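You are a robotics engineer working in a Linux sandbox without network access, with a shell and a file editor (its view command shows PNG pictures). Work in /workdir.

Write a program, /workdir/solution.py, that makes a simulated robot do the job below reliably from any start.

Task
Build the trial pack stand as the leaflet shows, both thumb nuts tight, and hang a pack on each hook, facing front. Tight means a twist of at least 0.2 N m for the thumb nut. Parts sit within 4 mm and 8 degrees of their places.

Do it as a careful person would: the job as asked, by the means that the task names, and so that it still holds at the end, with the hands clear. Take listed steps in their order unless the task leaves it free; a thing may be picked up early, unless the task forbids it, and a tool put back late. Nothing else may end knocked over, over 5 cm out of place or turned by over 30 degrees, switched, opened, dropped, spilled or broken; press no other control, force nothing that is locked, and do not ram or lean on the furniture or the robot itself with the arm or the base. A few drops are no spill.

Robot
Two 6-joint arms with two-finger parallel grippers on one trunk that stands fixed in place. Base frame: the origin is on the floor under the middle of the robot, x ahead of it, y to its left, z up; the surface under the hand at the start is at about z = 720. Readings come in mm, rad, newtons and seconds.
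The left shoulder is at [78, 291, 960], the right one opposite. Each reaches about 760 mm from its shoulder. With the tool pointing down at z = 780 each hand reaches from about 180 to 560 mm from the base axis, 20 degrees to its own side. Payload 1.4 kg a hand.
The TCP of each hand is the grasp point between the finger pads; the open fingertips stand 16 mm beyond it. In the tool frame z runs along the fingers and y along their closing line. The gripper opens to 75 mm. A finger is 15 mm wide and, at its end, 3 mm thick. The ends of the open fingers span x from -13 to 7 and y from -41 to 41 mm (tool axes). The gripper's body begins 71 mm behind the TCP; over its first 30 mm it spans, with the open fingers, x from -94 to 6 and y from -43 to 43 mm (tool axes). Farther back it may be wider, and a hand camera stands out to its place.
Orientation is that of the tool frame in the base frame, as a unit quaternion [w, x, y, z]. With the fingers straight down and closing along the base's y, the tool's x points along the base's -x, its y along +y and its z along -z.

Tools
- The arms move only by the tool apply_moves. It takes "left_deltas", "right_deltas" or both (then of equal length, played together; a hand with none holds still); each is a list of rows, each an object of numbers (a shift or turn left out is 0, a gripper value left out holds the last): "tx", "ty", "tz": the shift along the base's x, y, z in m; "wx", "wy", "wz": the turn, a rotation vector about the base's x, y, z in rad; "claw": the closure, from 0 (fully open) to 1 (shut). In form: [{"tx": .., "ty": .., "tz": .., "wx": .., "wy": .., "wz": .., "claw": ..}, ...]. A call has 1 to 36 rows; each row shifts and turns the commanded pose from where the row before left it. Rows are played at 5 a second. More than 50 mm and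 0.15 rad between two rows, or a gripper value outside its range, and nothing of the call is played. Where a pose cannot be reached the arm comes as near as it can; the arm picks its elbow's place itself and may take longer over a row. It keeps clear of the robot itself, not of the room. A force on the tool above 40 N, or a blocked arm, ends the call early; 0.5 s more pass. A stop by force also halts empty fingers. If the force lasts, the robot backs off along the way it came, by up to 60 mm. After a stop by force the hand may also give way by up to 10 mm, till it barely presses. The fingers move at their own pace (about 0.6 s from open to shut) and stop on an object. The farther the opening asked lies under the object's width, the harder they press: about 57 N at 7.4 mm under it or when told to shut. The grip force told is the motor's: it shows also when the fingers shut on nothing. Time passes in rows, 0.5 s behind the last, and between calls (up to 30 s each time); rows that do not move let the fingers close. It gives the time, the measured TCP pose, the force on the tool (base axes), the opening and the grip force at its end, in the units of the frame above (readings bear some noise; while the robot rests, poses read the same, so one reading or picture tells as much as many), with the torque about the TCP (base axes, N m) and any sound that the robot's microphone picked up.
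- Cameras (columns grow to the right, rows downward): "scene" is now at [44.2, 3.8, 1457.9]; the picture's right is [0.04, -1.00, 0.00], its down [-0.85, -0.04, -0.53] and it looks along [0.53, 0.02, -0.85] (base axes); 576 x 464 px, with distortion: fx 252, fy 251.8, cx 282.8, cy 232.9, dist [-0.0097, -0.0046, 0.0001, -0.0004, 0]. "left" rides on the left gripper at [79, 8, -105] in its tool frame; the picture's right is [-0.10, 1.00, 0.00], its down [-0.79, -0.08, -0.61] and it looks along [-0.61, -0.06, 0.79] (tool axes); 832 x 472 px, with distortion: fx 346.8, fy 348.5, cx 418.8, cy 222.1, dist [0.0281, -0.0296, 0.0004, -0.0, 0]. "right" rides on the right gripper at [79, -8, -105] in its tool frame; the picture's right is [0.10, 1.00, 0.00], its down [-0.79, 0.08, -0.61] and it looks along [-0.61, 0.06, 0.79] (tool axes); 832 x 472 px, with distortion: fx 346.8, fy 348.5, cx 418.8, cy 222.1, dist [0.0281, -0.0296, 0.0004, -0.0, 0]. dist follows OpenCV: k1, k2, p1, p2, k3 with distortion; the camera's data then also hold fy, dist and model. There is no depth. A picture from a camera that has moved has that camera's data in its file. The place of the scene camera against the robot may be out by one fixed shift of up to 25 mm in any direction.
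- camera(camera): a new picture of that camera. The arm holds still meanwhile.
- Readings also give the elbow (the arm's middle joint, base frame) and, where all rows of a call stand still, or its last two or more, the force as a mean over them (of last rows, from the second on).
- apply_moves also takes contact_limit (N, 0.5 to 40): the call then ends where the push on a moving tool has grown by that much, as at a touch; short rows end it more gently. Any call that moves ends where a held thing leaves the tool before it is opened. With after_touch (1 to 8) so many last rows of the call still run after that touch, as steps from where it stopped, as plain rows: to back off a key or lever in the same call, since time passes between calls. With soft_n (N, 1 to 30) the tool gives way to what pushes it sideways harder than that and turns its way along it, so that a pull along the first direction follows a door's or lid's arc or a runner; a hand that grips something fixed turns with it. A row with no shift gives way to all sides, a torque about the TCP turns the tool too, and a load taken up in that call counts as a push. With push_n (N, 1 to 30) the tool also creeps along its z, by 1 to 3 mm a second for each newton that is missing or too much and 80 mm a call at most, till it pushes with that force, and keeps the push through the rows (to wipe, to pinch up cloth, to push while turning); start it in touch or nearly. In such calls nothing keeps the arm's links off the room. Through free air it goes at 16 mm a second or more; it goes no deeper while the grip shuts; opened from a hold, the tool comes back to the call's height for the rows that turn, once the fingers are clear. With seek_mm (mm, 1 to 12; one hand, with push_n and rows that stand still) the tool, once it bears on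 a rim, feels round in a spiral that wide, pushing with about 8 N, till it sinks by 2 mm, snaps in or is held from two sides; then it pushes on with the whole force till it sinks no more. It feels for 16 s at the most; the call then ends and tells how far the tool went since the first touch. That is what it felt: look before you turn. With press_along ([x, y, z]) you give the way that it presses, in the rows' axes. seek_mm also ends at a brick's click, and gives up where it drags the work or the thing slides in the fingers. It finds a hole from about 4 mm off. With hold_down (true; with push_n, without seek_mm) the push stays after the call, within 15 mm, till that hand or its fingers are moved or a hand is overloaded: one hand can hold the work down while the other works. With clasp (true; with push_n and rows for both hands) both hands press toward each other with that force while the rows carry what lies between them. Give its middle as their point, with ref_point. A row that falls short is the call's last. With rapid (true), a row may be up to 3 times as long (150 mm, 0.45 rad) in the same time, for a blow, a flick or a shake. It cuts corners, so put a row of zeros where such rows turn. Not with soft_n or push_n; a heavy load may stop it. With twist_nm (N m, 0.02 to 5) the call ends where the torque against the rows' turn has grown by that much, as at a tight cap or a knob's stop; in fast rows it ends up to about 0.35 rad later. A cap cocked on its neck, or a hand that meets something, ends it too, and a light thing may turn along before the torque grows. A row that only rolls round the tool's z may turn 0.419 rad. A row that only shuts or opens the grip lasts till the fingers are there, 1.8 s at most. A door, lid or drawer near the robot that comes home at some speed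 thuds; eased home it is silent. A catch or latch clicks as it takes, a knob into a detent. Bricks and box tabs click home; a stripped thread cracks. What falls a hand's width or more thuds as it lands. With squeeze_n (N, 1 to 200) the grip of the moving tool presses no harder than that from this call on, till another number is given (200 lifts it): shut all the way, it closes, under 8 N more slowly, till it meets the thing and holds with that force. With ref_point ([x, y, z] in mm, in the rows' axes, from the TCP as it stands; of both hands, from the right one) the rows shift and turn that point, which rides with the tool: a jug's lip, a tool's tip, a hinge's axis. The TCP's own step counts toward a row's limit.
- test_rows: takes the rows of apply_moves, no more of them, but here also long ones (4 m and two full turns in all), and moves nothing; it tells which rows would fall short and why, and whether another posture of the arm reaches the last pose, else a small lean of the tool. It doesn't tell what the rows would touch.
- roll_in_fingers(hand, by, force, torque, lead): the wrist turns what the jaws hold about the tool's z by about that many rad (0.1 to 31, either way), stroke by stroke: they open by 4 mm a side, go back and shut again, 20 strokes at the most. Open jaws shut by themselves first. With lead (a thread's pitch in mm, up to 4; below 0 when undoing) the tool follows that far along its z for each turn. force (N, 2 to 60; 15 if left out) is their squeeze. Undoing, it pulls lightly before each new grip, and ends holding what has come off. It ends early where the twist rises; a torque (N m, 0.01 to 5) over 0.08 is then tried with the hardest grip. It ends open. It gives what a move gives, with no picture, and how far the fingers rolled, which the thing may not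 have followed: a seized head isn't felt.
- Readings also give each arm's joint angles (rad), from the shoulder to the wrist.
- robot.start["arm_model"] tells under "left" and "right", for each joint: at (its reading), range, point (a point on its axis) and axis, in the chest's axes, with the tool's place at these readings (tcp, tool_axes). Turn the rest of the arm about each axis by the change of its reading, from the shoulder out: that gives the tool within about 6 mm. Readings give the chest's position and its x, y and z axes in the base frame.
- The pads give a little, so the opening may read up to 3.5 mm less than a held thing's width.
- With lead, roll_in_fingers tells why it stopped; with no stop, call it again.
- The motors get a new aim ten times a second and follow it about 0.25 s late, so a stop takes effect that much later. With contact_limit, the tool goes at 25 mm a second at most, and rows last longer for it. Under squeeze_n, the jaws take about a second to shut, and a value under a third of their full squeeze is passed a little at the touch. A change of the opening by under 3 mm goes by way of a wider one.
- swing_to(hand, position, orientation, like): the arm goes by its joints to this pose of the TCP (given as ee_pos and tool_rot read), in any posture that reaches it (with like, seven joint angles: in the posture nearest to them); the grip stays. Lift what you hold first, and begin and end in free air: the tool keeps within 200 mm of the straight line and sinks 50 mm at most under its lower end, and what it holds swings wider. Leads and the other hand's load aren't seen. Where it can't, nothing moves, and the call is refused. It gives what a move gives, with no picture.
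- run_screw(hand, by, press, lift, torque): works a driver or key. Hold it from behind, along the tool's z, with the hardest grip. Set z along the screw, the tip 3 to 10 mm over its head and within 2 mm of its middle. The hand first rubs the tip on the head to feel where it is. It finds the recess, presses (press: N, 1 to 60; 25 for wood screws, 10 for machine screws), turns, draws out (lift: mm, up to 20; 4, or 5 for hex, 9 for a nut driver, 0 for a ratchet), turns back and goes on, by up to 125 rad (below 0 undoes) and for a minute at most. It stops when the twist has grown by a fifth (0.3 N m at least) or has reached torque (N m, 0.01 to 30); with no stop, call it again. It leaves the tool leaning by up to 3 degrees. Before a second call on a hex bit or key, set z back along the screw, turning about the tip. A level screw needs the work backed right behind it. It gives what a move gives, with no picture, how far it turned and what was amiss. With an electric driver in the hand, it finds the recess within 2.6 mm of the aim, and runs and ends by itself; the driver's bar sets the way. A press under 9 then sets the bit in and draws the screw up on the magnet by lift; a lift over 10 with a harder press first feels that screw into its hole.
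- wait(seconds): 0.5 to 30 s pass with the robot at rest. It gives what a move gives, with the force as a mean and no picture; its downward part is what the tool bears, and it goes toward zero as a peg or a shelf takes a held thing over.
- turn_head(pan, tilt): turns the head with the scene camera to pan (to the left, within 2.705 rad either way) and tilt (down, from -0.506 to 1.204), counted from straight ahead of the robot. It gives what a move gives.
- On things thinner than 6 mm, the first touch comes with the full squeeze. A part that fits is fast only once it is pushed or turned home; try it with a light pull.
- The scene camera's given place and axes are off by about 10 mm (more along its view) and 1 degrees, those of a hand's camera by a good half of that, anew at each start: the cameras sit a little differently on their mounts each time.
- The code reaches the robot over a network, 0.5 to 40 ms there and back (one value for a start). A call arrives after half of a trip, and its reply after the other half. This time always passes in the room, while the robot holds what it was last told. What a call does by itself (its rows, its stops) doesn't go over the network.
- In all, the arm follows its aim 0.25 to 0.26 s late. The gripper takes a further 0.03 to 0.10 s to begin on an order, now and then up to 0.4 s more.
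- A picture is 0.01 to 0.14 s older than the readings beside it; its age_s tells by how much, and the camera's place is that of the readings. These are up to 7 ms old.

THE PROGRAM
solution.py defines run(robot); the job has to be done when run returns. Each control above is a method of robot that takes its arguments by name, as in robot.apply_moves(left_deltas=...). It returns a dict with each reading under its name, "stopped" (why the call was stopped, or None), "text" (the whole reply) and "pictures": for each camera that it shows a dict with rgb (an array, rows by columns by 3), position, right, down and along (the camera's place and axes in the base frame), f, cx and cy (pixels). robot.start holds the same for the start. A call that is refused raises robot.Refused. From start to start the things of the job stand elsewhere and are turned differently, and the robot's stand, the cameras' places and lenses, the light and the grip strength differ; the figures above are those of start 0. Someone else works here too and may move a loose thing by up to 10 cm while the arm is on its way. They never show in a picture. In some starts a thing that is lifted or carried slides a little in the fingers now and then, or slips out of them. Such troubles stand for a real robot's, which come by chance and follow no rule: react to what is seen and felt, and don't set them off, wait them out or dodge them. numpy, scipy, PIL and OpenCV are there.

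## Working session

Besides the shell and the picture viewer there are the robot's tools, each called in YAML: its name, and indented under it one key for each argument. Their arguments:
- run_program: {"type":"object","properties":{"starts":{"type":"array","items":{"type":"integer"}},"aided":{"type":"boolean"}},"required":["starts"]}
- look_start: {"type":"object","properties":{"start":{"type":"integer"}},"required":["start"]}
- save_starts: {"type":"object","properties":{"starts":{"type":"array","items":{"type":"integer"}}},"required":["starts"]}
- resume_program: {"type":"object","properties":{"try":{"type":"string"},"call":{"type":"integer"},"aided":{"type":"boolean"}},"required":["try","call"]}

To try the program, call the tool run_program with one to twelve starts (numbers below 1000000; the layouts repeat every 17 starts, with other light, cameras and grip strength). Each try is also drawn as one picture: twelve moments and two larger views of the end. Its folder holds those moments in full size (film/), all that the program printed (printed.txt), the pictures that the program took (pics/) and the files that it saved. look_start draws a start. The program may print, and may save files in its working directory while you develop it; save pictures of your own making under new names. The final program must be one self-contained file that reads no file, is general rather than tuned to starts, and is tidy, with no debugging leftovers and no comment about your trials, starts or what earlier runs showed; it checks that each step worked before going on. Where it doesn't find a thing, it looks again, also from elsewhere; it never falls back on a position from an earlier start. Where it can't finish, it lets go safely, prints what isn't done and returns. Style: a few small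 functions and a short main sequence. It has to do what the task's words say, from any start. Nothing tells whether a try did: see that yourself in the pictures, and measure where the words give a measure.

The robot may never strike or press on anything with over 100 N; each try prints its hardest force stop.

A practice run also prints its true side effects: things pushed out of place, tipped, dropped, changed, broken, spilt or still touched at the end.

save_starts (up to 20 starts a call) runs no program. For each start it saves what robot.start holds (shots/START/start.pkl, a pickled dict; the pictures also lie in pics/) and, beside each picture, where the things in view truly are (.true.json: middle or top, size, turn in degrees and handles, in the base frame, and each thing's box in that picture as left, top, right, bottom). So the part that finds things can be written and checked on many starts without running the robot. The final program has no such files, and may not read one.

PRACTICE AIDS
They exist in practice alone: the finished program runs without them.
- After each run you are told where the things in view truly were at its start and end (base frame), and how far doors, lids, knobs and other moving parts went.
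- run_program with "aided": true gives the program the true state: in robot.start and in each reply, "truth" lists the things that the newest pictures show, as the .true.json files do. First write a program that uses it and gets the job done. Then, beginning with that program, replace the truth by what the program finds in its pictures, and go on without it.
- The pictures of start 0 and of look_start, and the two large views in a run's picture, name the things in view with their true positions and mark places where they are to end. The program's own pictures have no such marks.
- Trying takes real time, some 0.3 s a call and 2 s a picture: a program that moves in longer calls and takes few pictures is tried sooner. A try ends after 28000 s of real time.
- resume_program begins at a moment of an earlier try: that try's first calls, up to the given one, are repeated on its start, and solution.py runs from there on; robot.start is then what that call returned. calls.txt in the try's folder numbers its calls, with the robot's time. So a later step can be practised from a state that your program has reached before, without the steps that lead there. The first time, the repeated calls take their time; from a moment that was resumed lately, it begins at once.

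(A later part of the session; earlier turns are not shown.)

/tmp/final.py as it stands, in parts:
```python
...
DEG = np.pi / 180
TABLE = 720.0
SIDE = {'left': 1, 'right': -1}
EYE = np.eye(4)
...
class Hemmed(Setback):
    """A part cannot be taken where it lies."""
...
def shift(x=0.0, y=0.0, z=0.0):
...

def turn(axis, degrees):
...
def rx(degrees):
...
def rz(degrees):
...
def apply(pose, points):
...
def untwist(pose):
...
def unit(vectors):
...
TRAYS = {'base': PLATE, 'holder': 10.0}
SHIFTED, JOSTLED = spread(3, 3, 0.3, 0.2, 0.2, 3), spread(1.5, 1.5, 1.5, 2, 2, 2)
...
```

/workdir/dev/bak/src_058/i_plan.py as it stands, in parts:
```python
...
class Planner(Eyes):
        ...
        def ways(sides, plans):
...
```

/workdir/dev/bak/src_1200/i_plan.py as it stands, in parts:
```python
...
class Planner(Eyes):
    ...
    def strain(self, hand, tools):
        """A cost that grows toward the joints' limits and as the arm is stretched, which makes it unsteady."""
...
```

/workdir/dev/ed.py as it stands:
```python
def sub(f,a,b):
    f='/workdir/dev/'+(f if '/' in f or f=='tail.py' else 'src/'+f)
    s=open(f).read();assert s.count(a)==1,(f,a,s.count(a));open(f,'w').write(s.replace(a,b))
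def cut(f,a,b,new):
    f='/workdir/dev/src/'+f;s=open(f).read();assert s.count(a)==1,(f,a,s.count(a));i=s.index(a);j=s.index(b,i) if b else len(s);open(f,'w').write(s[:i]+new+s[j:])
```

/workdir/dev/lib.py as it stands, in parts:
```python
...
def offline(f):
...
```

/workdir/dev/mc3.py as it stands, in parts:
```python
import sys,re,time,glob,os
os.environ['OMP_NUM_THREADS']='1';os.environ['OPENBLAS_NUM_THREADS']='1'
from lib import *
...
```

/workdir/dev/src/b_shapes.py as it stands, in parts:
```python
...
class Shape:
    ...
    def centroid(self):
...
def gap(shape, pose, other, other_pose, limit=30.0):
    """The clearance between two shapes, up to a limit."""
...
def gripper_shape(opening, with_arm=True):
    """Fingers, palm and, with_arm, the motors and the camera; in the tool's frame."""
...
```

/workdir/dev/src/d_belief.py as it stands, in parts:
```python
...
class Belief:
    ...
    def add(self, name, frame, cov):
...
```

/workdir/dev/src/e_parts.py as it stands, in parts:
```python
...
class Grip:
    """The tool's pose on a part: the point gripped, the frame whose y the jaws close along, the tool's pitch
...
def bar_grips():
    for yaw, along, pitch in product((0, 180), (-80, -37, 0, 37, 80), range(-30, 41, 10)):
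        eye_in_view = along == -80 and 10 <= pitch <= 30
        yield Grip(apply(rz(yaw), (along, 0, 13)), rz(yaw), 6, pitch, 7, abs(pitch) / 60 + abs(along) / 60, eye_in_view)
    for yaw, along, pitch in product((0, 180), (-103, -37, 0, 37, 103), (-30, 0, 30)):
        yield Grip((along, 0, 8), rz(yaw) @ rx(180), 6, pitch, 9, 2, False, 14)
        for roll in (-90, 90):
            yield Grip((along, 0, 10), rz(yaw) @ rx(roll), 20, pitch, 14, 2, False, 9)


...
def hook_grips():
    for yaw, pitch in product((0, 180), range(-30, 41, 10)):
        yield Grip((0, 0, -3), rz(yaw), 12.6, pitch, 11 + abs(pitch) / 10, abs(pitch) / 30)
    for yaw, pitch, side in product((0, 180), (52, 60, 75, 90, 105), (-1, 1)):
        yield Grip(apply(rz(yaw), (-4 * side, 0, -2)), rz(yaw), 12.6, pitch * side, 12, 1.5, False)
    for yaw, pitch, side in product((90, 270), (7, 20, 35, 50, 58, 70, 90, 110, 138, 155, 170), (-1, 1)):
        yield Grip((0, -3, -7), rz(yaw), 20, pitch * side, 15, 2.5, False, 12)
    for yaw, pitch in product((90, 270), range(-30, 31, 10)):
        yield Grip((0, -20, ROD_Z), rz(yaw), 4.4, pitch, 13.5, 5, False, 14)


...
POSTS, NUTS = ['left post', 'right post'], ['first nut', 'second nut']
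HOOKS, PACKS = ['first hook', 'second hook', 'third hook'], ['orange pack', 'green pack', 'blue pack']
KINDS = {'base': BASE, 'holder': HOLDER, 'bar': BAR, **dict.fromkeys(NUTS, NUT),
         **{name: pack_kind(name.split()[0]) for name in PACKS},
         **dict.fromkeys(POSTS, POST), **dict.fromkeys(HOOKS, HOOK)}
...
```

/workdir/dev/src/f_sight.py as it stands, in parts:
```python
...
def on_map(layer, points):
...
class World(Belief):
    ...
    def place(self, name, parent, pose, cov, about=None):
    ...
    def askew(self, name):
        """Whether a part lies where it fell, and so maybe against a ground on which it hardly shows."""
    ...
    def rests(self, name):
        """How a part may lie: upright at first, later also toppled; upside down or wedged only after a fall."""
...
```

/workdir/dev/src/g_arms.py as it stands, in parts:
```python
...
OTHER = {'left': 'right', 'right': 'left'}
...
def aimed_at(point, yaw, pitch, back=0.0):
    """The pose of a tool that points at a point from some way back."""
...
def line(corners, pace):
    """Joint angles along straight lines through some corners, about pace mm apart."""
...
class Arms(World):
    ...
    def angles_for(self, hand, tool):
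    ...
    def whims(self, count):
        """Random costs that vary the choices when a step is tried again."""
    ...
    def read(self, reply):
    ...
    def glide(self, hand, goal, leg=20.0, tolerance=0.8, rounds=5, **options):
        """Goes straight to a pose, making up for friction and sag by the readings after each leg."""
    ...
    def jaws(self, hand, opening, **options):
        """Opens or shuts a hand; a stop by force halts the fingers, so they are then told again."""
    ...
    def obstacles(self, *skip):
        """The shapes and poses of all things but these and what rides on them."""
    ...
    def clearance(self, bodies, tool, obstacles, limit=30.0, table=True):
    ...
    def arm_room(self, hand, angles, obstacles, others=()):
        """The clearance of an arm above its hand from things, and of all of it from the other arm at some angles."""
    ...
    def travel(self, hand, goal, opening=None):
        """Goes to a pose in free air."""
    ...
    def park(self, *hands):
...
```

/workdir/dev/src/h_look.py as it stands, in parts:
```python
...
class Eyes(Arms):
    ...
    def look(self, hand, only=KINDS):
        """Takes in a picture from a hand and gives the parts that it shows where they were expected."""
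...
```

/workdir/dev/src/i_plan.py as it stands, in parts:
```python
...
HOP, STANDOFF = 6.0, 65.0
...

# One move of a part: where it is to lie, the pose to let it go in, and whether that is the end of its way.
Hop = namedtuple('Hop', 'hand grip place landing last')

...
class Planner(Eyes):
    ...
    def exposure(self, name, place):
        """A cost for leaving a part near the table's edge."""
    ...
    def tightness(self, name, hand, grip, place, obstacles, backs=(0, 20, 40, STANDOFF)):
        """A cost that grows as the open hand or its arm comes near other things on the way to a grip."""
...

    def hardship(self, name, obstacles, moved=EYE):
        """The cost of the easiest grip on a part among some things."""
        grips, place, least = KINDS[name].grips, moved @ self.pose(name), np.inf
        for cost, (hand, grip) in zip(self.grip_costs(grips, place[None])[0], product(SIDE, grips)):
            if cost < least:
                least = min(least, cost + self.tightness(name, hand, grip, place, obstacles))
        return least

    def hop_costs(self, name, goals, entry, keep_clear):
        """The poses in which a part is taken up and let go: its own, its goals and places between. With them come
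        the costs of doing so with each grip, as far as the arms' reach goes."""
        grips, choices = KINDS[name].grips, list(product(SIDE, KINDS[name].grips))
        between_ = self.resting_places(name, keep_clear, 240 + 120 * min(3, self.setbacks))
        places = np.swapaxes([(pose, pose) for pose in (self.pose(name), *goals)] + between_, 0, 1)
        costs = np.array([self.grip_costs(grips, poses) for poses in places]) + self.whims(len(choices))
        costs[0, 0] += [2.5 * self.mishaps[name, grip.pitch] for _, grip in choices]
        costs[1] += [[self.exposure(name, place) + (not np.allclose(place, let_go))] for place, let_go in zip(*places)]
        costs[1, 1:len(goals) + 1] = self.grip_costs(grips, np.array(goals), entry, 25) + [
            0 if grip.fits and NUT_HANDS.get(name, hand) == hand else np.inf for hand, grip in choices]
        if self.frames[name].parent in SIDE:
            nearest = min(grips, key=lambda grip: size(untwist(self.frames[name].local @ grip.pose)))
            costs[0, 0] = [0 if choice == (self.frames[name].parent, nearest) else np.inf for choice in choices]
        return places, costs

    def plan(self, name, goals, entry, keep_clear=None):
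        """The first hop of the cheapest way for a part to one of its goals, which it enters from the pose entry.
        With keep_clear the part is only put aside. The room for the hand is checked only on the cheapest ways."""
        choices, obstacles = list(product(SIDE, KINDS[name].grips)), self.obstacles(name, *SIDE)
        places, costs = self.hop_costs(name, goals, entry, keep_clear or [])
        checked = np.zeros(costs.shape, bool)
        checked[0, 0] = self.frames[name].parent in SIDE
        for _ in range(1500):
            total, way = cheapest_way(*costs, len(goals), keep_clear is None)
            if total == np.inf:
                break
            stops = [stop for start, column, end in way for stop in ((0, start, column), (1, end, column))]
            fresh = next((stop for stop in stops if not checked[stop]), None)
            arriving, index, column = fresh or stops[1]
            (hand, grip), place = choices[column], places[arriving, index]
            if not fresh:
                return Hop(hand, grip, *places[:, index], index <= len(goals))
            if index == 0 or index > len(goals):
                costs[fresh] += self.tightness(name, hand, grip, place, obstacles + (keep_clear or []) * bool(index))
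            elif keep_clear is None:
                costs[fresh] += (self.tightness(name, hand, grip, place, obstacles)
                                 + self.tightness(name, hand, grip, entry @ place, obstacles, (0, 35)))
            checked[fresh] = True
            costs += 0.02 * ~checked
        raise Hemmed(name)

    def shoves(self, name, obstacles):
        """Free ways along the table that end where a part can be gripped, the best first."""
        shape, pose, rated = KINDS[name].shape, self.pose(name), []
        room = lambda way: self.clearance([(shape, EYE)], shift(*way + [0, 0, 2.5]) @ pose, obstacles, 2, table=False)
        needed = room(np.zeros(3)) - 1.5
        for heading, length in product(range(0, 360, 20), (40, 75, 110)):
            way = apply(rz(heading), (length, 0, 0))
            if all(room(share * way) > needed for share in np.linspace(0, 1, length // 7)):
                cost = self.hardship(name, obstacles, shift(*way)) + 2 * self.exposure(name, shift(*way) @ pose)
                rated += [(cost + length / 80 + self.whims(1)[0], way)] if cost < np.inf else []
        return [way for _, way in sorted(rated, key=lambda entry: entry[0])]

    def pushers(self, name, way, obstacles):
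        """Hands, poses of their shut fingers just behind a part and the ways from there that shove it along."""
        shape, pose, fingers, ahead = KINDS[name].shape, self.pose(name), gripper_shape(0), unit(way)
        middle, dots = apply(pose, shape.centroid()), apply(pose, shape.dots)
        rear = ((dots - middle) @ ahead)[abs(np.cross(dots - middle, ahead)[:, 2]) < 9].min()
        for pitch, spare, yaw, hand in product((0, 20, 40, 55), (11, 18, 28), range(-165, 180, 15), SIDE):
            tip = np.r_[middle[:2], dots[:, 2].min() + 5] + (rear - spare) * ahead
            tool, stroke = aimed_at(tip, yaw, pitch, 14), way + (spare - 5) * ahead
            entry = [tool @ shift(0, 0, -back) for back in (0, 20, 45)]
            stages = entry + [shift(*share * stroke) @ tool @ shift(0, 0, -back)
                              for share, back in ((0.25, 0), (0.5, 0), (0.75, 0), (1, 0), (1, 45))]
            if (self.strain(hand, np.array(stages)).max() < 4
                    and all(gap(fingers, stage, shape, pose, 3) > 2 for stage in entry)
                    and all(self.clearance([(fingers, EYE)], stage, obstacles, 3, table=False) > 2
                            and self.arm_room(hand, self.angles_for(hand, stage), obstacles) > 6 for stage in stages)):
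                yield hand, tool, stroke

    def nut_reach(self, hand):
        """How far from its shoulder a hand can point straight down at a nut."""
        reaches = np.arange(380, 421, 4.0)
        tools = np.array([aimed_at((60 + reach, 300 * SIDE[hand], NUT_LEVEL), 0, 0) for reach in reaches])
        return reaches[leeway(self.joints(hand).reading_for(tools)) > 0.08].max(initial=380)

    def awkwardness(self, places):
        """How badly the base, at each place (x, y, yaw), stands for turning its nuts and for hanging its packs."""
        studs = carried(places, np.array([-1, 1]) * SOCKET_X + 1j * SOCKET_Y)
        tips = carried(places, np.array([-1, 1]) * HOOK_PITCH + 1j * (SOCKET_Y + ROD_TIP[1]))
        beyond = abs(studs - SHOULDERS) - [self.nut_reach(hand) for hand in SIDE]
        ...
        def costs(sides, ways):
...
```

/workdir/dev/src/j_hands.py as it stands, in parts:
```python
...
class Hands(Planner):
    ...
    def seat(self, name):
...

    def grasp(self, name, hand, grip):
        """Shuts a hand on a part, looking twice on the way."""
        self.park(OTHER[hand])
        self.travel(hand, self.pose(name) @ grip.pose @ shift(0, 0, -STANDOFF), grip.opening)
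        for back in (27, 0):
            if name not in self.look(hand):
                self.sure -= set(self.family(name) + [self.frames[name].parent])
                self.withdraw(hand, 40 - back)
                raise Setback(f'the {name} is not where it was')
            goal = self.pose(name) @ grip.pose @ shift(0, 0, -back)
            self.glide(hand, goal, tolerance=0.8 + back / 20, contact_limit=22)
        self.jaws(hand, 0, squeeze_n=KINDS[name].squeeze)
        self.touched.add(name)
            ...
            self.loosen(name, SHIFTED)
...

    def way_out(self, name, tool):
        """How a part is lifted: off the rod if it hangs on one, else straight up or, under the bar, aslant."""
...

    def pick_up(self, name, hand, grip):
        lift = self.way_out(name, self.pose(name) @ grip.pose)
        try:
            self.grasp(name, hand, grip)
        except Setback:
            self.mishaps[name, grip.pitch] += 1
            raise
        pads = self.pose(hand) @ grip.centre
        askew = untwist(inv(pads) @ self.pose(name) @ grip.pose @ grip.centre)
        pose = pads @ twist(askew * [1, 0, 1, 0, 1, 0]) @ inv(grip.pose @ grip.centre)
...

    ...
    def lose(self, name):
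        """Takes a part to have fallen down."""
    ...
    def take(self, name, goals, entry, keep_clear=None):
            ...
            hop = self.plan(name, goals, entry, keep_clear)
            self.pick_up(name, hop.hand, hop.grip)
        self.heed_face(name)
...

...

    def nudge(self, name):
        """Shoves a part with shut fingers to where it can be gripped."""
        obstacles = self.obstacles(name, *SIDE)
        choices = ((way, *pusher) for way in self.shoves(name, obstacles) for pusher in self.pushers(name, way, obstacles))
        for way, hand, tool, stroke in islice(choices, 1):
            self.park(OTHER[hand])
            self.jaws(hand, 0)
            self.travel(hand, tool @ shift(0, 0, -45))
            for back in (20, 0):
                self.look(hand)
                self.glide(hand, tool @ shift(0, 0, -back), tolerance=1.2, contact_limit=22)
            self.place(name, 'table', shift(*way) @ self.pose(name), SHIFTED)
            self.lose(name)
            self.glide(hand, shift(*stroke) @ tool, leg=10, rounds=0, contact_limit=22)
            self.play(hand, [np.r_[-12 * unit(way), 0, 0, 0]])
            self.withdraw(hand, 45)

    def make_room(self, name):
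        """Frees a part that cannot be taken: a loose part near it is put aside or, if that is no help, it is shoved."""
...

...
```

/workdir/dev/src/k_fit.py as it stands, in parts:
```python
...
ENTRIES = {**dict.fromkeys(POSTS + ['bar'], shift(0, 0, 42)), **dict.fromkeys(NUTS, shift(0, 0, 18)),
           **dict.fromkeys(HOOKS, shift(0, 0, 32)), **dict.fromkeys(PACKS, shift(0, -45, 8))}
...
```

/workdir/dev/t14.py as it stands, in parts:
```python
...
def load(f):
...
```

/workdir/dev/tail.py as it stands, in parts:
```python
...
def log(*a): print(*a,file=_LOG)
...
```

View /tmp/a.png

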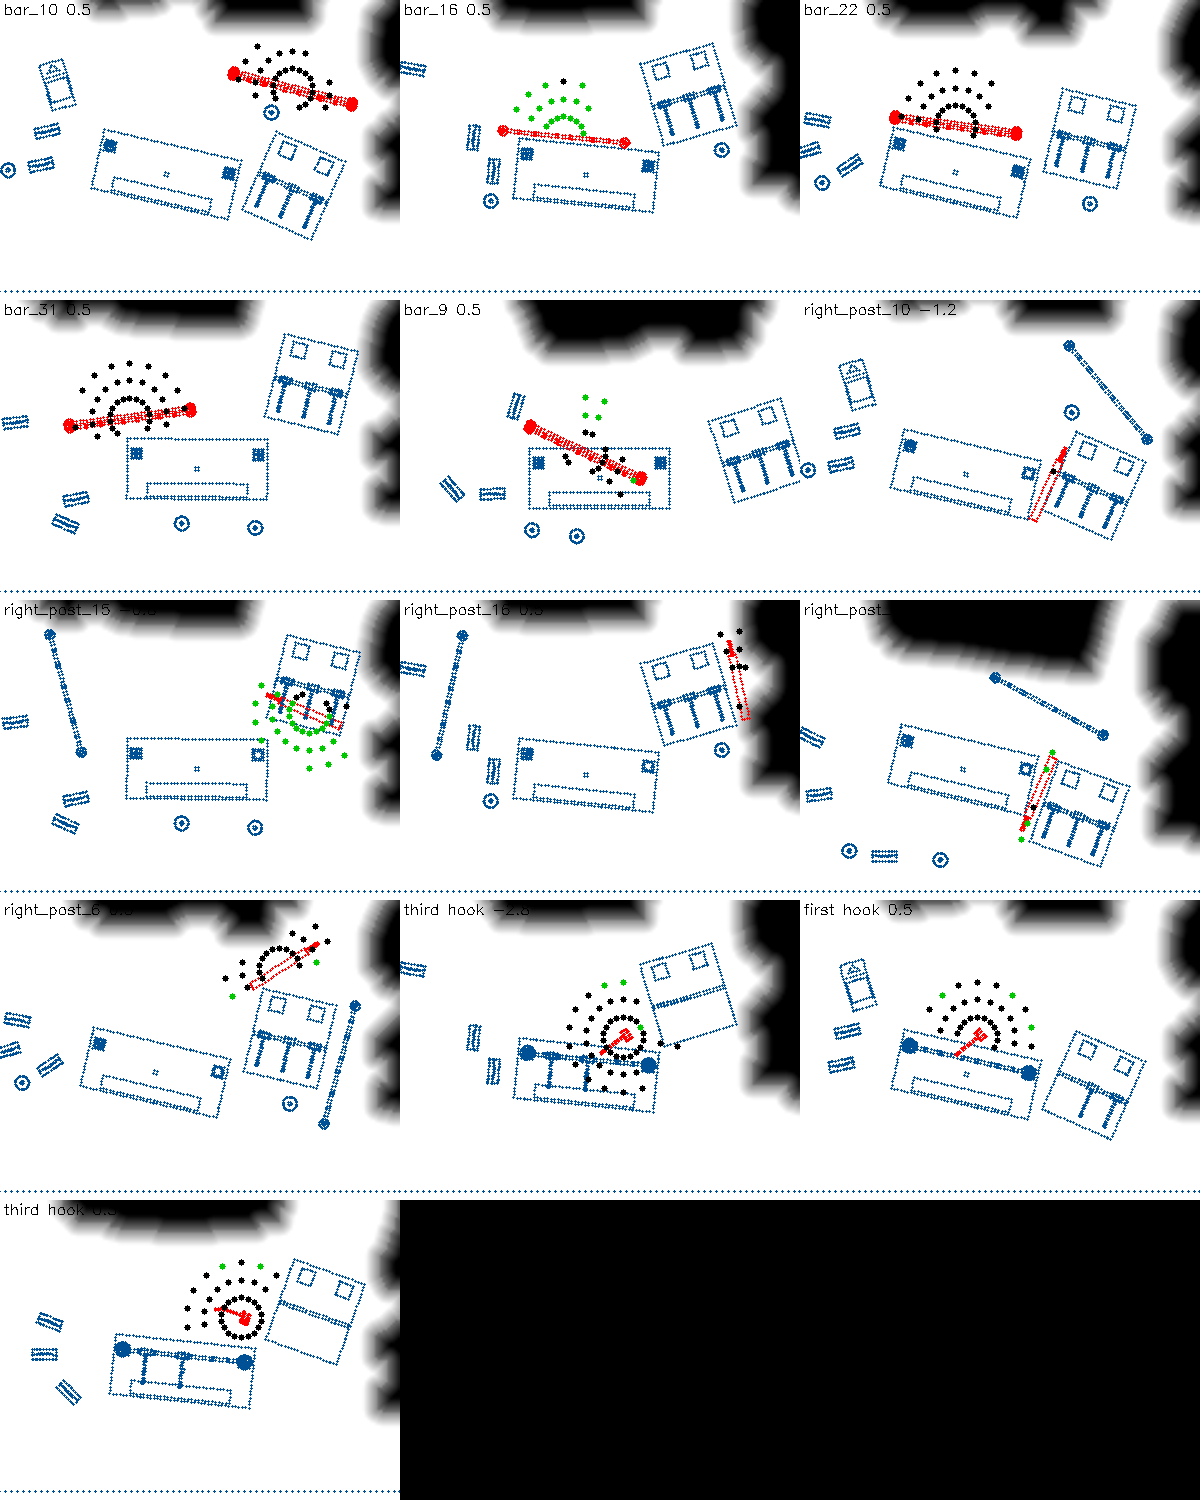

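```bash
cd /workdir/dev; cat > /tmp/e.py <<'EOF'
from ed import sub, cut
sub('e_parts.py','''    for yaw, along, pitch in product((0, 180), (-103, -37, 0, 37, 103), (-30, 0, 30)):
''','''    for yaw, along, pitch in product((0, 180), (-103, -37, 0, 37, 103), (-30, 0, 30)):
        yield Grip((along, 0, 16), rz(yaw), 6, pitch, 12, 6, False, 14)
''')
sub('e_parts.py','''    for yaw, pitch in product((90, 270), range(-30, 31, 10)):
''','''    for roll, pitch, side in product((90, 270), (45, 60, 75, 90, 105, 120, 135), (-1, 1)):
        yield Grip((4 * side, 0, -9.5), rx(roll), 24, pitch * side, 13, 6, False, 14)
    for yaw, pitch, side in product((0, 180), (135, 150, 165, 180), (-1, 1)):
        yield Grip(apply(rz(yaw), (0, 0, -10)), rz(yaw), 12.6, pitch * side, 15, 6, False)
    for yaw, pitch in product((90, 270), range(-30, 31, 10)):
''')
sub('i_plan.py',"Hop = namedtuple('Hop', 'hand grip place landing last')","Hop = namedtuple('Hop', 'hand grip place landing last')")
sub('i_plan.py','def hop_costs(self, name, goals, entry, keep_clear):','def hop_costs(self, name, goals, entry, keep_clear, skew):')
sub('i_plan.py','for pose in (self.pose(name), *goals)]','for pose in (self.pose(name) @ skew, *goals)]')
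sub('i_plan.py','def plan(self, name, goals, entry, keep_clear=None):','def plan(self, name, goals, entry, keep_clear=None, skew=EYE):')
sub('i_plan.py','self.hop_costs(name, goals, entry, keep_clear or [])','self.hop_costs(name, goals, entry, keep_clear or [], skew)')
sub('i_plan.py','''                costs[fresh] += self.tightness(name, hand, grip, place, obstacles + (keep_clear or []) * bool(index))
''','''                others = (keep_clear or []) if index else [(KINDS[name].shape, self.pose(name))] * (skew is not EYE)
                costs[fresh] += self.tightness(name, hand, grip, place, obstacles + others)
''')
EOF
PYTHONPATH=. python3 /tmp/e.py; cat > mc.py <<'EOF'
import sys,re,time,glob,os
os.environ['OMP_NUM_THREADS']='1';os.environ['OPENBLAS_NUM_THREADS']='1'
from lib import *
name=sys.argv[1];N=int(sys.argv[2]);rng=np.random.default_rng(int(sys.argv[3]) if len(sys.argv)>3 else 0)
cks=[]
for d in sorted(glob.glob('/workdir/runs/065_*')):
    m=re.search(f'checkpoint {name} call (\\d+)',open(d+'/log.txt').read())
    if m: cks.append(f'{d}/ck_{int(m.group(1)):04d}.pkl')
kind=KINDS[name]
def drop(job):
    while True:
        r=int(rng.integers(len(kind.rests)-(name in HOOKS)));rest=kind.rests[r]
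        a,b=job.pose(name)[:3,3],job.seat(name)[:3,3]
        p=a+rng.uniform(0.1,1)*(b-a)+rng.normal(0,40,3)
        yaw=rng.uniform(-180,180) if name!='bar' else rng.normal(90,25)
        pose=shift(p[0],p[1],TABLE)@rz(yaw)@rest
        if name in POSTS and r==0: continue
        for t,h in TRAYS.items():
            loc=apply(inv(job.pose(t))@pose,kind.shape.dots)
            if (np.abs(loc[:,:2])<KINDS[t].shape.high[:2]).all(1).mean()>0.5: pose=shift(0,0,h+0.3)@pose
        if on_map(job.floor,apply(pose,kind.shape.dots)).min()<3: continue
        if min(gap(kind.shape,pose,s,w,5) for s,w in job.obstacles(name))>0.1: return r,pose
def skews(job):
    pose=job.pose(name);c=apply(pose,kind.shape.centroid())
    if name=='bar': return [shift(0,0,10)@rx(a)@shift(0,0,-10) for a in (27,-27)]
    return [inv(pose)@shift(*c)@rz(a)@shift(*-c)@pose for a in (25,-25)]
bad=0
for i in range(N):
    ck=cks[i%len(cks)];job=offline(ck);r,pose=drop(job)
    job.place(name,'table',pose,SHIFTED);job.fallen.add(name);seat=job.seat(name);t=time.time();res=None;job.setbacks=1
    for k,skew in enumerate([EYE]+skews(job)):
        try:
            hop=job.plan(name,[seat@tw for tw in kind.twins],seat@ENTRIES[name]@inv(seat),None,skew);res=f'ok skew{k} {hop.hand} p{hop.grip.pitch} w{hop.grip.width} c{hop.grip.cost:.0f}';break
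        except Hemmed:
            ob=job.obstacles(name,*SIDE);res='FAIL hardship %.1f'%job.hardship(name,ob)
    if 'FAIL' in res: res+=' push %s'%(next((w.round() for w in job.shoves(name,ob) for p in job.pushers(name,w,ob)),None),);bad+=1
    loc=apply(inv(job.pose('base'))@pose,kind.shape.middle)
    if 'skew0' not in res or hop.grip.cost>5.9: print(i,ck[-24:-12],'rest',r,'at',apply(pose,kind.shape.middle).round(),'base-rel',loc.round(),res,'%.0fs'%(time.time()-t),flush=True)
    if 'FAIL' in res: pickle.dump((ck,name,pose),open(f'/tmp/fail_{name.replace(" ","_")}_{i}.pkl','wb'))
print(name,bad,'of',N)
EOF
rm /tmp/fail_*; (timeout 400 python3 mc.py bar 60 > /tmp/mc_bar.txt 2>&1 &) ; timeout 400 python3 mc.py 'first hook' 48 > /tmp/mc_post.txt 2>&1; sleep 2; cat /tmp/mc_bar.txt /tmp/mc_post.txt
```

```text
9 065_start105 rest 4 at [444.  29. 740.] base-rel [-28.  50.  20.] ok skew1 left p0 w20 c3 4s
10 065_start106 rest 4 at [ 571. -185.  732.] base-rel [209. 223.  13.] ok skew1 right p0 w20 c3 5s
16 065_start104 rest 0 at [476.  72. 732.] base-rel [-52.  72.  12.] ok skew0 left p0 w6 c7 1s
22 065_start114 rest 4 at [498.  89. 732.] base-rel [-20.  91.  12.] ok skew1 left p0 w20 c3 6s
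31 065_start115 rest 4 at [513. 140. 732.] base-rel [-136.  100.   12.] ok skew1 left p30 w20 c3 5s
37 065_start110 rest 4 at [ 477. -108.  732.] base-rel [162. 106.  13.] ok skew1 right p0 w20 c3 4s
38 065_start114 rest 2 at [ 428. -228.  739.] base-rel [304.  94.  20.] ok skew2 right p0 w20 c3 8s
47 065_start115 rest 4 at [527. 157. 732.] base-rel [-153.  114.   13.] ok skew1 left p0 w20 c3 4s
49 065_start105 rest 4 at [565. 132. 732.] base-rel [-130.  172.   13.] FAIL hardship inf push None 8s
50 065_start106 rest 4 at [ 509. -178.  732.] base-rel [216. 160.  12.] ok skew1 right p30 w20 c3 6s
53 065_start110 rest 4 at [526. -59. 732.] base-rel [103. 143.  13.] ok skew1 right p0 w20 c3 5s
56 065_start104 rest 4 at [586. 100. 732.] base-rel [-90. 178.  13.] ok skew1 left p0 w20 c3 4s
bar 1 of 60
0 065_start104 rest 3 at [532. -47. 729.] base-rel [ 60. 138.  10.] FAIL hardship 2.9 push [31. 26.  0.] 4s
1 065_start105 rest 2 at [464. -75. 737.] base-rel [76. 70. 17.] FAIL hardship inf push None 9s
2 065_start106 rest 2 at [431.  48. 737.] base-rel [12. 34. 17.] FAIL hardship inf push None 9s
4 065_start109 rest 0 at [525.  45. 730.] base-rel [  8. 127.  11.] FAIL hardship inf push None 4s
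5 065_start110 rest 2 at [432.  28. 737.] base-rel [39. 31. 18.] FAIL hardship inf push None 13s
6 065_start114 rest 2 at [478.   7. 728.] base-rel [63. 90.  9.] ok skew1 right p-105 w24 c7 3s
7 065_start115 rest 3 at [516. 132. 729.] base-rel [-128.  103.   10.] FAIL hardship inf push [-19. 108.   0.] 5s
8 065_start104 rest 1 at [410.  54. 737.] base-rel [-28.   7.  17.] FAIL hardship inf push None 8s
9 065_start105 rest 2 at [ 454. -142.  728.] base-rel [143.  61.   9.] FAIL hardship inf push None 7s
11 065_start108 rest 0 at [468.  35. 738.] base-rel [-6. 60. 18.] FAIL hardship inf push None 15s
12 065_start109 rest 1 at [428.  92. 737.] base-rel [-17.  22.  17.] FAIL hardship inf push None 13s
13 065_start110 rest 3 at [443. 195. 737.] base-rel [-125.    4.   18.] FAIL hardship inf push None 11s
14 065_start114 rest 3 at [514. -55. 729.] base-rel [115. 139.   9.] FAIL hardship 3.7 push [-20.  35.   0.] 7s
15 065_start115 rest 1 at [509.  27. 728.] base-rel [-23.  97.   9.] ok skew0 left p75 w24 c7 1s
17 065_start105 rest 2 at [455.  60. 737.] base-rel [-58.  61.  17.] FAIL hardship inf push None 11s
18 065_start106 rest 2 at [424. -63. 737.] base-rel [122.  51.  17.] FAIL hardship inf push None 7s
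19 065_start108 rest 1 at [548. -46. 728.] base-rel [ 66. 147.   9.] FAIL hardship inf push [-38. -65.   0.] 4s
20 065_start109 rest 1 at [405.  62. 737.] base-rel [18.  6. 17.] FAIL hardship inf push None 9s
21 065_start110 rest 3 at [431. -14. 737.] base-rel [81. 40. 18.] FAIL hardship inf push None 12s
22 065_start114 rest 3 at [485.  12. 729.] base-rel [56. 95.  9.] FAIL hardship inf push [ 55. -95.   0.] 5s
23 065_start115 rest 3 at [552. -68. 729.] base-rel [ 72. 141.  10.] FAIL hardship 2.3 push [-20.  35.   0.] 6s
24 065_start104 rest 2 at [503. -32. 728.] base-rel [ 48. 108.   9.] FAIL hardship inf push [ 19. 108.   0.] 8s
25 065_start105 rest 3 at [451. -21. 737.] base-rel [22. 57. 18.] FAIL hardship inf push None 14s
26 065_start106 rest 2 at [425.  17. 737.] base-rel [44. 34. 17.] FAIL hardship inf push None 13s
27 065_start108 rest 3 at [ 537. -130.  729.] base-rel [151. 146.   9.] FAIL hardship 6.3 push [57. 48.  0.] 5s
28 065_start109 rest 2 at [498.  76. 728.] base-rel [-17.  94.  10.] ok skew2 left p-75 w24 c7 4s
30 065_start114 rest 3 at [499.  74. 729.] base-rel [-7. 95.  9.] FAIL hardship inf push [55. 95.  0.] 6s
32 065_start104 rest 2 at [426.  47. 737.] base-rel [-22.  23.  17.] FAIL hardship inf push None 10s
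33 065_start105 rest 3 at [458.  19. 737.] base-rel [-18.  65.  18.] FAIL hardship inf push None 10s
35 065_start108 rest 1 at [570. 101. 728.] base-rel [-83. 155.   9.] ok skew0 left p60 w24 c7 2s
36 065_start109 rest 2 at [507. -32. 728.] base-rel [ 86. 126.  10.] ok skew2 right p75 w12.6 c2 4s
37 065_start110 rest 3 at [410.  64. 737.] base-rel [10.  2. 18.] FAIL hardship inf push None 14s
38 065_start114 rest 1 at [499. -38. 728.] base-rel [102. 121.   9.] ok skew0 right p105 w24 c7 1s
42 065_start106 rest 2 at [432. 126. 737.] base-rel [-64.  17.  17.] FAIL hardship inf push None 8s
43 065_start108 rest 1 at [425. 119. 737.] base-rel [-85.   9.  17.] FAIL hardship inf push None 12s
44 065_start109 rest 3 at [420.  95. 737.] base-rel [-18.  13.  18.] FAIL hardship inf push None 10s
45 065_start110 rest 2 at [375.   3. 737.] base-rel [ 77. -19.  17.] FAIL hardship inf push None 12s
47 065_start115 rest 2 at [449.  48. 737.] base-rel [-43.  37.  17.] FAIL hardship inf push None 10s
first hook 32 of 48
```

```bash
cd /workdir/dev; cat > /tmp/e.py <<'EOF'
from ed import sub, cut
cut('i_plan.py','    def pushers(self, name, way, obstacles):','    def nut_reach(','''    def pushers(self, name, way, obstacles):
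        """Hands, poses of their shut fingers just behind a part and the ways from there that shove it along."""
        shape, pose, fingers, ahead = KINDS[name].shape, self.pose(name), gripper_shape(0), unit(way)
        middle, dots = apply(pose, shape.centroid()), apply(pose, shape.dots)
        rear = ((dots - middle) @ ahead)[abs(np.cross(dots - middle, ahead)[:, 2]) < 9].min()
        for pitch, spin, yaw, spare in product((0, 20, 36, 50), (0, -90, 90), range(-80, 81, 20), (11, 20, 32)):
            tip = np.r_[middle[:2], dots[:, 2].min() + 6] + (rear - spare) * ahead
            tool, stroke = aimed_at(tip, yaw, pitch, 14) @ rz(spin), way + (spare - 5) * ahead
            entry = [shift(0, 0, 0.5 * back) @ tool @ shift(0, 0, -back) for back in (0, 15, 40)]
            stages = np.array(entry + [shift(*share * stroke) @ tool for share in (1, 0.75, 0.5, 0.25)])
            hands = [hand for hand in SIDE if self.strain(hand, stages).max() < 5]
            if (hands and all(gap(fingers, stage, shape, pose, 3) > 1.5 for stage in entry)
                    and all(self.clearance([(fingers, EYE)], stage, obstacles, 3) > 1.5 for stage in stages)):
                for hand in hands:
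                    if all(self.arm_room(hand, self.angles_for(hand, stage), obstacles) > 6 for stage in stages):
                        yield hand, entry, stroke

''')
EOF
PYTHONPATH=. python3 /tmp/e.py; cat > mc2.py <<'EOF'
import sys,re,time,glob,os
os.environ['OMP_NUM_THREADS']='1';os.environ['OPENBLAS_NUM_THREADS']='1'
from lib import *
cases=[(f,)+pickle.load(open(f,'rb')) for f in sorted(glob.glob('/tmp/fail_*.pkl'))]
cases=[('',f'/workdir/runs/065_start{s}/ck_{c:04d}.pkl',n,None) for s,c,n in ((104,916,'third hook'),(106,837,'first hook'),(108,869,'third hook'))]+cases
for f,ck,name,pose in cases[int(sys.argv[1])::2]:
    job=offline(ck);job.setbacks=1
    if pose is not None: job.place(name,'table',pose,SHIFTED)
    t=time.time();ob=job.obstacles(name,*SIDE);ways=job.shoves(name,ob);t1=time.time()
    r=next(((w,*p) for w in ways for p in job.pushers(name,w,ob)),None)
    print(f[10:-4],name,apply(inv(job.pose('base'))@job.pose(name),KINDS[name].shape.middle).round(),'hard %.1f'%job.hardship(name,ob),len(ways),'ways',None if r is None else (r[0].round(),r[1],r[2][0][:3,2].round(2)),'%.0fs %.0fs'%(t1-t,time.time()-t1),flush=True)
EOF
(timeout 500 python3 mc2.py 0 > /tmp/m0.txt 2>&1 &) ; timeout 500 python3 mc2.py 1 > /tmp/m1.txt 2>&1; sleep 15; cat /tmp/m0.txt /tmp/m1.txt
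```

```text
 third hook [50. 69. 11.] hard inf 3 ways None 2s 1s
 third hook [ 86. 124.   7.] hard 6.8 14 ways (array([-13.,  74.,   0.]), 'right', array([ 0.,  0., -1.])) 1s 0s
first_hook_0 first hook [ 60. 138.  10.] hard 2.9 17 ways (array([31., 26.,  0.]), 'right', array([ 0.,  0., -1.])) 1s 0s
first_hook_11 first hook [-6. 60. 18.] hard inf 36 ways (array([-57., -48.,   0.]), 'right', array([ 0.8,  0. , -0.6])) 3s 1s
first_hook_13 first hook [-125.    4.   18.] hard inf 23 ways (array([-20.,  35.,   0.]), 'left', array([ 0.5, -0.4, -0.8])) 2s 0s
first_hook_17 first hook [-58.  61.  17.] hard inf 23 ways (array([ 38., -14.,   0.]), 'right', array([ 0.7,  0.3, -0.6])) 2s 0s
first_hook_19 first hook [ 66. 147.   9.] hard inf 10 ways (array([-13., -74.,   0.]), 'left', array([ 0.3, -0.2, -0.9])) 1s 0s
first_hook_20 first hook [18.  6. 17.] hard inf 11 ways (array([-55.,  95.,   0.]), 'left', array([ 0.6, -0.2, -0.8])) 2s 2s
first_hook_22 first hook [56. 95.  9.] hard inf 5 ways (array([ 55., -95.,   0.]), 'right', array([ 0.2,  0.3, -0.9])) 1s 0s
first_hook_24 first hook [ 48. 108.   9.] hard inf 15 ways (array([ -7., -39.,   0.]), 'right', array([ 0.,  0., -1.])) 1s 3s
first_hook_26 first hook [44. 34. 17.] hard inf 20 ways (array([-20.,  35.,   0.]), 'left', array([ 0.7, -0.3, -0.6])) 2s 0s
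first_hook_30 first hook [-7. 95.  9.] hard inf 12 ways (array([55., 95.,  0.]), 'left', array([ 0.,  0., -1.])) 1s 0s
first_hook_33 first hook [-18.  65.  18.] hard inf 11 ways (array([-57.,  48.,   0.]), 'left', array([ 0.8,  0. , -0.6])) 1s 2s
first_hook_4 first hook [  8. 127.  11.] hard inf 10 ways None 1s 2s
first_hook_43 first hook [-85.   9.  17.] hard inf 21 ways (array([-20.,  35.,   0.]), 'left', array([ 0.6, -0.2, -0.8])) 2s 0s
first_hook_45 first hook [ 77. -19.  17.] hard inf 16 ways (array([-75.,   0.,   0.]), 'right', array([ 0.6, -0.2, -0.8])) 2s 1s
first_hook_5 first hook [39. 31. 18.] hard inf 21 ways (array([ 57., -48.,   0.]), 'left', array([ 0.6, -0.5, -0.6])) 2s 1s
first_hook_8 first hook [-28.   7.  17.] hard inf 11 ways (array([84., 71.,  0.]), 'left', array([ 0.6,  0. , -0.8])) 2s 1s
 first hook [-7. 61. 12.] hard inf 3 ways None 1s 1s
bar_49 bar [-130.  172.   13.] hard inf 0 ways None 0s 0s
first_hook_1 first hook [76. 70. 17.] hard inf 20 ways (array([ 38., -14.,   0.]), 'right', array([ 0.8,  0. , -0.6])) 2s 1s
first_hook_12 first hook [-17.  22.  17.] hard inf 24 ways (array([-31.,  26.,   0.]), 'right', array([ 0.6,  0. , -0.8])) 2s 1s
first_hook_14 first hook [115. 139.   9.] hard 3.7 20 ways (array([-20.,  35.,   0.]), 'right', array([ 0.,  0., -1.])) 1s 0s
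first_hook_18 first hook [122.  51.  17.] hard inf 8 ways None 1s 4s
first_hook_2 first hook [12. 34. 17.] hard inf 14 ways (array([-19., 108.,   0.]), 'right', array([ 0.6,  0. , -0.8])) 2s 3s
first_hook_21 first hook [81. 40. 18.] hard inf 15 ways (array([-38., -14.,   0.]), 'left', array([ 0.7, -0.3, -0.6])) 2s 2s
first_hook_23 first hook [ 72. 141.  10.] hard 2.3 18 ways (array([-7., 39.,  0.]), 'right', array([ 0.,  0., -1.])) 1s 0s
first_hook_25 first hook [22. 57. 18.] hard inf 25 ways (array([ 38., -65.,   0.]), 'right', array([ 0.8,  0. , -0.6])) 2s 2s
first_hook_27 first hook [151. 146.   9.] hard 6.3 4 ways (array([ 38., -14.,   0.]), 'right', array([ 0.2,  0.3, -0.9])) 1s 0s
first_hook_32 first hook [-22.  23.  17.] hard inf 13 ways (array([-84.,  71.,   0.]), 'right', array([ 0.6,  0. , -0.8])) 2s 0s
first_hook_37 first hook [10.  2. 18.] hard inf 20 ways (array([-84., -71.,   0.]), 'right', array([ 0.6, -0.2, -0.8])) 2s 1s
first_hook_42 first hook [-64.  17.  17.] hard inf 12 ways (array([70., 26.,  0.]), 'left', array([ 0.8,  0. , -0.6])) 1s 1s
first_hook_44 first hook [-18.  13.  18.] hard inf 13 ways (array([-84., -71.,   0.]), 'right', array([ 0.6,  0. , -0.8])) 1s 3s
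first_hook_47 first hook [-43.  37.  17.] hard inf 14 ways (array([38., 65.,  0.]), 'left', array([ 0.7, -0.3, -0.6])) 2s 3s
first_hook_7 first hook [-128.  103.   10.] hard inf 3 ways (array([-19., 108.,   0.]), 'left', array([ 0.,  0., -1.])) 1s 0s
first_hook_9 first hook [143.  61.   9.] hard inf 13 ways None 1s 3s
```

```bash
cd /workdir/dev; cat > /tmp/e.py <<'EOF'
from ed import sub, cut
sub('i_plan.py','''# One move of a part: where it is to lie, the pose to let it go in, and whether that is the end of its way.
Hop = namedtuple('Hop', 'hand grip place landing last')''','''# One move of a part: how the jaws turn it as they shut, where it is to lie, the pose to let it go in,
# and whether that is the end of its way.
Hop = namedtuple('Hop', 'hand grip skew place landing last')''')
sub('i_plan.py','''    def hardship(self, name, obstacles, moved=EYE):
        """The cost of the easiest grip on a part among some things."""
        grips, place, least = KINDS[name].grips, moved @ self.pose(name), np.inf
''','''    def hardship(self, name, obstacles, place=None):
        """The cost of the easiest grip on a part among some things, where it lies or at another place."""
        grips, place, least = KINDS[name].grips, self.pose(name) if place is None else place, np.inf
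''')
sub('i_plan.py','''    def plan(self, name, goals, entry, keep_clear=None, skew=EYE):
        """The first hop of the cheapest way for a part to one of its goals, which it enters from the pose entry.
        With keep_clear the part is only put aside. The room for the hand is checked only on the cheapest ways."""
''','''    def skews(self, name, obstacles):
        """No turn and, for a part that lies where it fell, the small turns that it has room for."""
        shape, pose = KINDS[name].shape, shift(0, 0, 7) @ self.pose(name)
        turns = [shift(*shape.centroid()) @ turn(axis, angle) @ shift(*-shape.centroid())
                 for axis, angle in product(range(3), (26, -26)) if self.askew(name)]
        return [EYE] + [skew for skew in turns if self.clearance([(shape, skew)], pose, obstacles, 2) > 0]

    def plan(self, name, goals, entry, keep_clear=None):
        """The first hop of the cheapest way for a part to one of its goals, which it enters from the pose entry.
        With keep_clear the part is only put aside. If need be, the jaws meet it at a slant and turn it into line."""
        for skew in self.skews(name, self.obstacles(name, *SIDE)):
            if hop := self.first_hop(name, goals, entry, keep_clear, skew):
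                return hop
        raise Hemmed(name)

    def first_hop(self, name, goals, entry, keep_clear, skew):
        """Searches the ways of a part; the room for the hand is checked only on the cheapest ones."""
''')
sub('i_plan.py','return Hop(hand, grip, *places[:, index], index <= len(goals))','return Hop(hand, grip, skew, *places[:, index], index <= len(goals))')
sub('i_plan.py','''            costs += 0.02 * ~checked
        raise Hemmed(name)
''','''            costs += 0.02 * ~checked
''')
cut('i_plan.py','    def shoves(self, name, obstacles):','    def nut_reach(','''    def shoves(self, name, obstacles):
        """Free ways along the table that end where a part can be gripped, the best first."""
        shape, pose, skews, rated = KINDS[name].shape, self.pose(name), self.skews(name, obstacles), []
        room = lambda way: self.clearance([(shape, EYE)], shift(*way + [0, 0, 2.5]) @ pose, obstacles, 2, table=False)
        needed = room(np.zeros(3)) - 1.5
        for heading, length in product(range(0, 360, 20), (40, 75, 110)):
            way = apply(rz(heading), (length, 0, 0))
            if all(room(share * way) > needed for share in np.linspace(0, 1, length // 7)):
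                place = shift(*way) @ pose
                cost = min(self.hardship(name, obstacles, place @ skew) + 4 * (skew is not EYE) for skew in skews)
                rated.append((cost + 2 * self.exposure(name, place) + length / 80 + self.whims(1)[0], way))
        return [way for cost, way in sorted(rated, key=lambda entry: entry[0]) if cost < np.inf]

    def finger_paths(self, name, way):
        """Poses for shut fingers that come down behind a part, shove it along a way and draw back."""
        shape, pose, ahead = KINDS[name].shape, self.pose(name), unit(way)
        middle, dots = apply(pose, shape.centroid()), apply(pose, shape.dots)
        rear = ((dots - middle) @ ahead)[abs(np.cross(dots - middle, ahead)[:, 2]) < 9].min()
        heights = dots[:, 2].min() + np.minimum((6, 13), np.ptp(dots[:, 2]) - 2)
        for height, pitch, spin, yaw, spare in product(heights, (0, 20, 36, 50), (0, -90, 90), range(-80, 81, 20),
                                                       (11, 20, 32)):
            tool = aimed_at(np.r_[middle[:2], height] + (rear - spare) * ahead, yaw, pitch, 14) @ rz(spin)
            entry = [shift(0, 0, 0.5 * back) @ tool @ shift(0, 0, -back) for back in (40, 15, 0)]
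            if all(gap(gripper_shape(0), stage, shape, pose, 3) > 1.5 for stage in entry):
                stroke = [shift(*share * (way + (spare - 5) * ahead)) @ tool for share in (0.25, 0.5, 0.75, 1)]
                yield np.array(entry + stroke + [shift(*way + (spare - 15) * ahead) @ stage for stage in entry[::-2]])

    def shove(self, name):
        """The way along which to shove a part, the hand for it and the path of its fingers."""
        obstacles, bodies = self.obstacles(name, *SIDE), [(gripper_shape(0), EYE)]
        for way in self.shoves(name, obstacles):
            for path, hand in product(self.finger_paths(name, way), SIDE):
                if self.strain(hand, path).max() < 5 and all(
                        self.clearance(bodies, tool, obstacles, 3) > 1.5
                        and self.arm_room(hand, self.angles_for(hand, tool), obstacles) > 6 for tool in path):
                    return way, hand, path
        raise Hemmed(name)

''')
cut('j_hands.py','    def nudge(self, name):','    def make_room(','''    def nudge(self, name):
        """Shoves a part with shut fingers to where it can be gripped; it has to be found anew then."""
        way, hand, path = self.shove(name)
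        self.park(OTHER[hand])
        self.jaws(hand, 0)
        self.travel(hand, path[0])
        for tool in path[1:3]:
            self.look(hand)
            self.glide(hand, tool, tolerance=1.2, contact_limit=22)
        self.place(name, 'table', shift(*way) @ self.pose(name), SHIFTED)
        self.lose(name)
        for tool in path[3:]:
            self.glide(hand, tool, rounds=0, contact_limit=22)

''')
sub('j_hands.py','''    def grasp(self, name, hand, grip):''','''    def grasp(self, name, hand, grip, skew=EYE):''')
sub('j_hands.py','self.travel(hand, self.pose(name) @ grip.pose @ shift(0, 0, -STANDOFF), grip.opening)','self.travel(hand, self.pose(name) @ skew @ grip.pose @ shift(0, 0, -STANDOFF), grip.opening)')
sub('j_hands.py','goal = self.pose(name) @ grip.pose @ shift(0, 0, -back)','goal = self.pose(name) @ skew @ grip.pose @ shift(0, 0, -back)')
sub('j_hands.py','''    def pick_up(self, name, hand, grip):
        lift = self.way_out(name, self.pose(name) @ grip.pose)
        try:
            self.grasp(name, hand, grip)
''','''    def pick_up(self, name, hand, grip, skew):
        lift = self.way_out(name, self.pose(name) @ skew @ grip.pose)
        try:
            self.grasp(name, hand, grip, skew)
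''')
sub('j_hands.py','askew = untwist(inv(pads) @ self.pose(name) @ grip.pose @ grip.centre)','askew = untwist(inv(pads) @ self.pose(name) @ skew @ grip.pose @ grip.centre)')
sub('j_hands.py','self.pick_up(name, hop.hand, hop.grip)','self.pick_up(name, hop.hand, hop.grip, hop.skew)')
EOF
PYTHONPATH=. python3 /tmp/e.py; cat > mc.py <<'EOF'
import sys,re,time,glob,os
os.environ['OMP_NUM_THREADS']='1';os.environ['OPENBLAS_NUM_THREADS']='1'
from lib import *
name=sys.argv[1];N=int(sys.argv[2]);rng=np.random.default_rng(int(sys.argv[3]) if len(sys.argv)>3 else 0)
cks=[]
for d in sorted(glob.glob('/workdir/runs/065_*')):
    m=re.search(f'checkpoint {name} call (\\d+)',open(d+'/log.txt').read())
    if m: cks.append(f'{d}/ck_{int(m.group(1)):04d}.pkl')
kind=KINDS[name]
def drop(job):
    while True:
        r=int(rng.integers(len(kind.rests)-(name in HOOKS)));rest=kind.rests[r]
        a,b=job.pose(name)[:3,3],job.seat(name)[:3,3]
        p=a+rng.uniform(0.1,1)*(b-a)+rng.normal(0,40,3)
        yaw=rng.uniform(-180,180) if name!='bar' else rng.normal(90,25)
        pose=shift(p[0],p[1],TABLE)@rz(yaw)@rest
        if name in POSTS and r==0: continue
        for t,h in TRAYS.items():
            loc=apply(inv(job.pose(t))@pose,kind.shape.dots)
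            if (np.abs(loc[:,:2])<KINDS[t].shape.high[:2]).all(1).mean()>0.5: pose=shift(0,0,h+0.3)@pose
        if on_map(job.floor,apply(pose,kind.shape.dots)).min()<3: continue
        if min(gap(kind.shape,pose,s,w,5) for s,w in job.obstacles(name))>0.1: return r,pose
bad=0;real=[(f'/workdir/runs/065_start{s}/ck_{c:04d}.pkl',n) for s,c,n in ((104,916,'third hook'),(106,837,'first hook'),(108,869,'third hook'))]*(name in HOOKS)
for i in range(N+len(real)):
    if i<N: ck=cks[i%len(cks)];job=offline(ck);r,pose=drop(job);job.place(name,'table',pose,SHIFTED)
    else: ck,name=real[i-N];job=offline(ck);r='real';pose=job.pose(name)
    job.fallen.add(name);seat=job.seat(name);t=time.time();res=None;job.setbacks=1
    try:
        hop=job.plan(name,[seat@tw for tw in kind.twins],seat@ENTRIES[name]@inv(seat));res=f'ok skew{(untwist(hop.skew)[3:]/DEG).round()} {hop.hand} p{hop.grip.pitch} w{hop.grip.width} c{hop.grip.cost:.0f}'
        if hop.skew is EYE: continue
    except Hemmed:
        try: res='push %s'%job.shove(name)[0].round()
        except Hemmed: res='FAIL';bad+=1;pickle.dump((ck,name,pose),open(f'/tmp/fail_{name.replace(" ","_")}_{i}.pkl','wb'))
    loc=apply(inv(job.pose('base'))@pose,kind.shape.middle)
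    print(i,ck[-20:-12],'rest',r,'base-rel',loc.round(),res,'%.0fs'%(time.time()-t),flush=True)
print(name,bad,'of',N,'maxrss',__import__('resource').getrusage(0).ru_maxrss//1000)
EOF
rm /tmp/fail_*; ( (timeout 250 python3 mc.py bar 40; timeout 250 python3 mc.py 'right post' 36 ) > /tmp/mc_bar.txt 2>&1 &) ; timeout 520 python3 mc.py 'first hook' 16 > /tmp/mc_post.txt 2>&1; sleep 2; cat /tmp/mc_bar.txt /tmp/mc_post.txt
```

```text
9 start105 rest 4 base-rel [-28.  50.  20.] ok skew[-26.   0.   0.] left p30 w6 c3 9s
10 start106 rest 4 base-rel [209. 223.  13.] ok skew[26.  0.  0.] right p0 w20 c3 7s
22 start114 rest 4 base-rel [-20.  91.  12.] ok skew[26.  0.  0.] left p0 w20 c3 5s
31 start115 rest 4 base-rel [-136.  100.   12.] ok skew[-26.   0.   0.] left p30 w6 c3 8s
37 start110 rest 4 base-rel [162. 106.  13.] ok skew[26.  0.  0.] right p0 w20 c3 4s
bar 0 of 40 maxrss 207
6 start114 rest 1 base-rel [204. 268.   8.] push [ 13. -74.   0.] 9s
10 start106 rest 1 base-rel [167.  18.   7.] FAIL 4s
15 start115 rest 1 base-rel [212. 120.  17.] push [-57.  48.   0.] 10s
16 start104 rest 1 base-rel [282. 220.   8.] FAIL 6s
21 start110 rest 1 base-rel [156. -13.   7.] push [ 38. -14.   0.] 7s
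0 start104 rest 3 base-rel [ 60. 138.  10.] push [38. 14.  0.] 11s
1 start105 rest 2 base-rel [76. 70. 17.] push [ 38. -14.   0.] 21s
2 start106 rest 2 base-rel [12. 34. 17.] push [-84.  71.   0.] 17s
4 start109 rest 0 base-rel [  8. 127.  11.] FAIL 12s
5 start110 rest 2 base-rel [39. 31. 18.] push [ 57. -48.   0.] 18s
6 start114 rest 2 base-rel [63. 90.  9.] ok skew[26.  0.  0.] right p-105 w24 c7 3s
7 start115 rest 3 base-rel [-128.  103.   10.] push [-19. 108.   0.] 11s
8 start104 rest 1 base-rel [-28.   7.  17.] push [84. 71.  0.] 22s
9 start105 rest 2 base-rel [143.  61.   9.] push [ 38. -14.   0.] 12s
11 start108 rest 0 base-rel [-6. 60. 18.] push [-57. -48.   0.] 19s
12 start109 rest 1 base-rel [-17.  22.  17.] push [-20.  35.   0.] 17s
13 start110 rest 3 base-rel [-125.    4.   18.] push [-31.  26.   0.] 11s
16 start104 rest real base-rel [50. 69. 11.] FAIL 32s
17 start106 rest real base-rel [-7. 61. 12.] push [ 20. -35.   0.] 16s
third hook 2 of 16 maxrss 172
```

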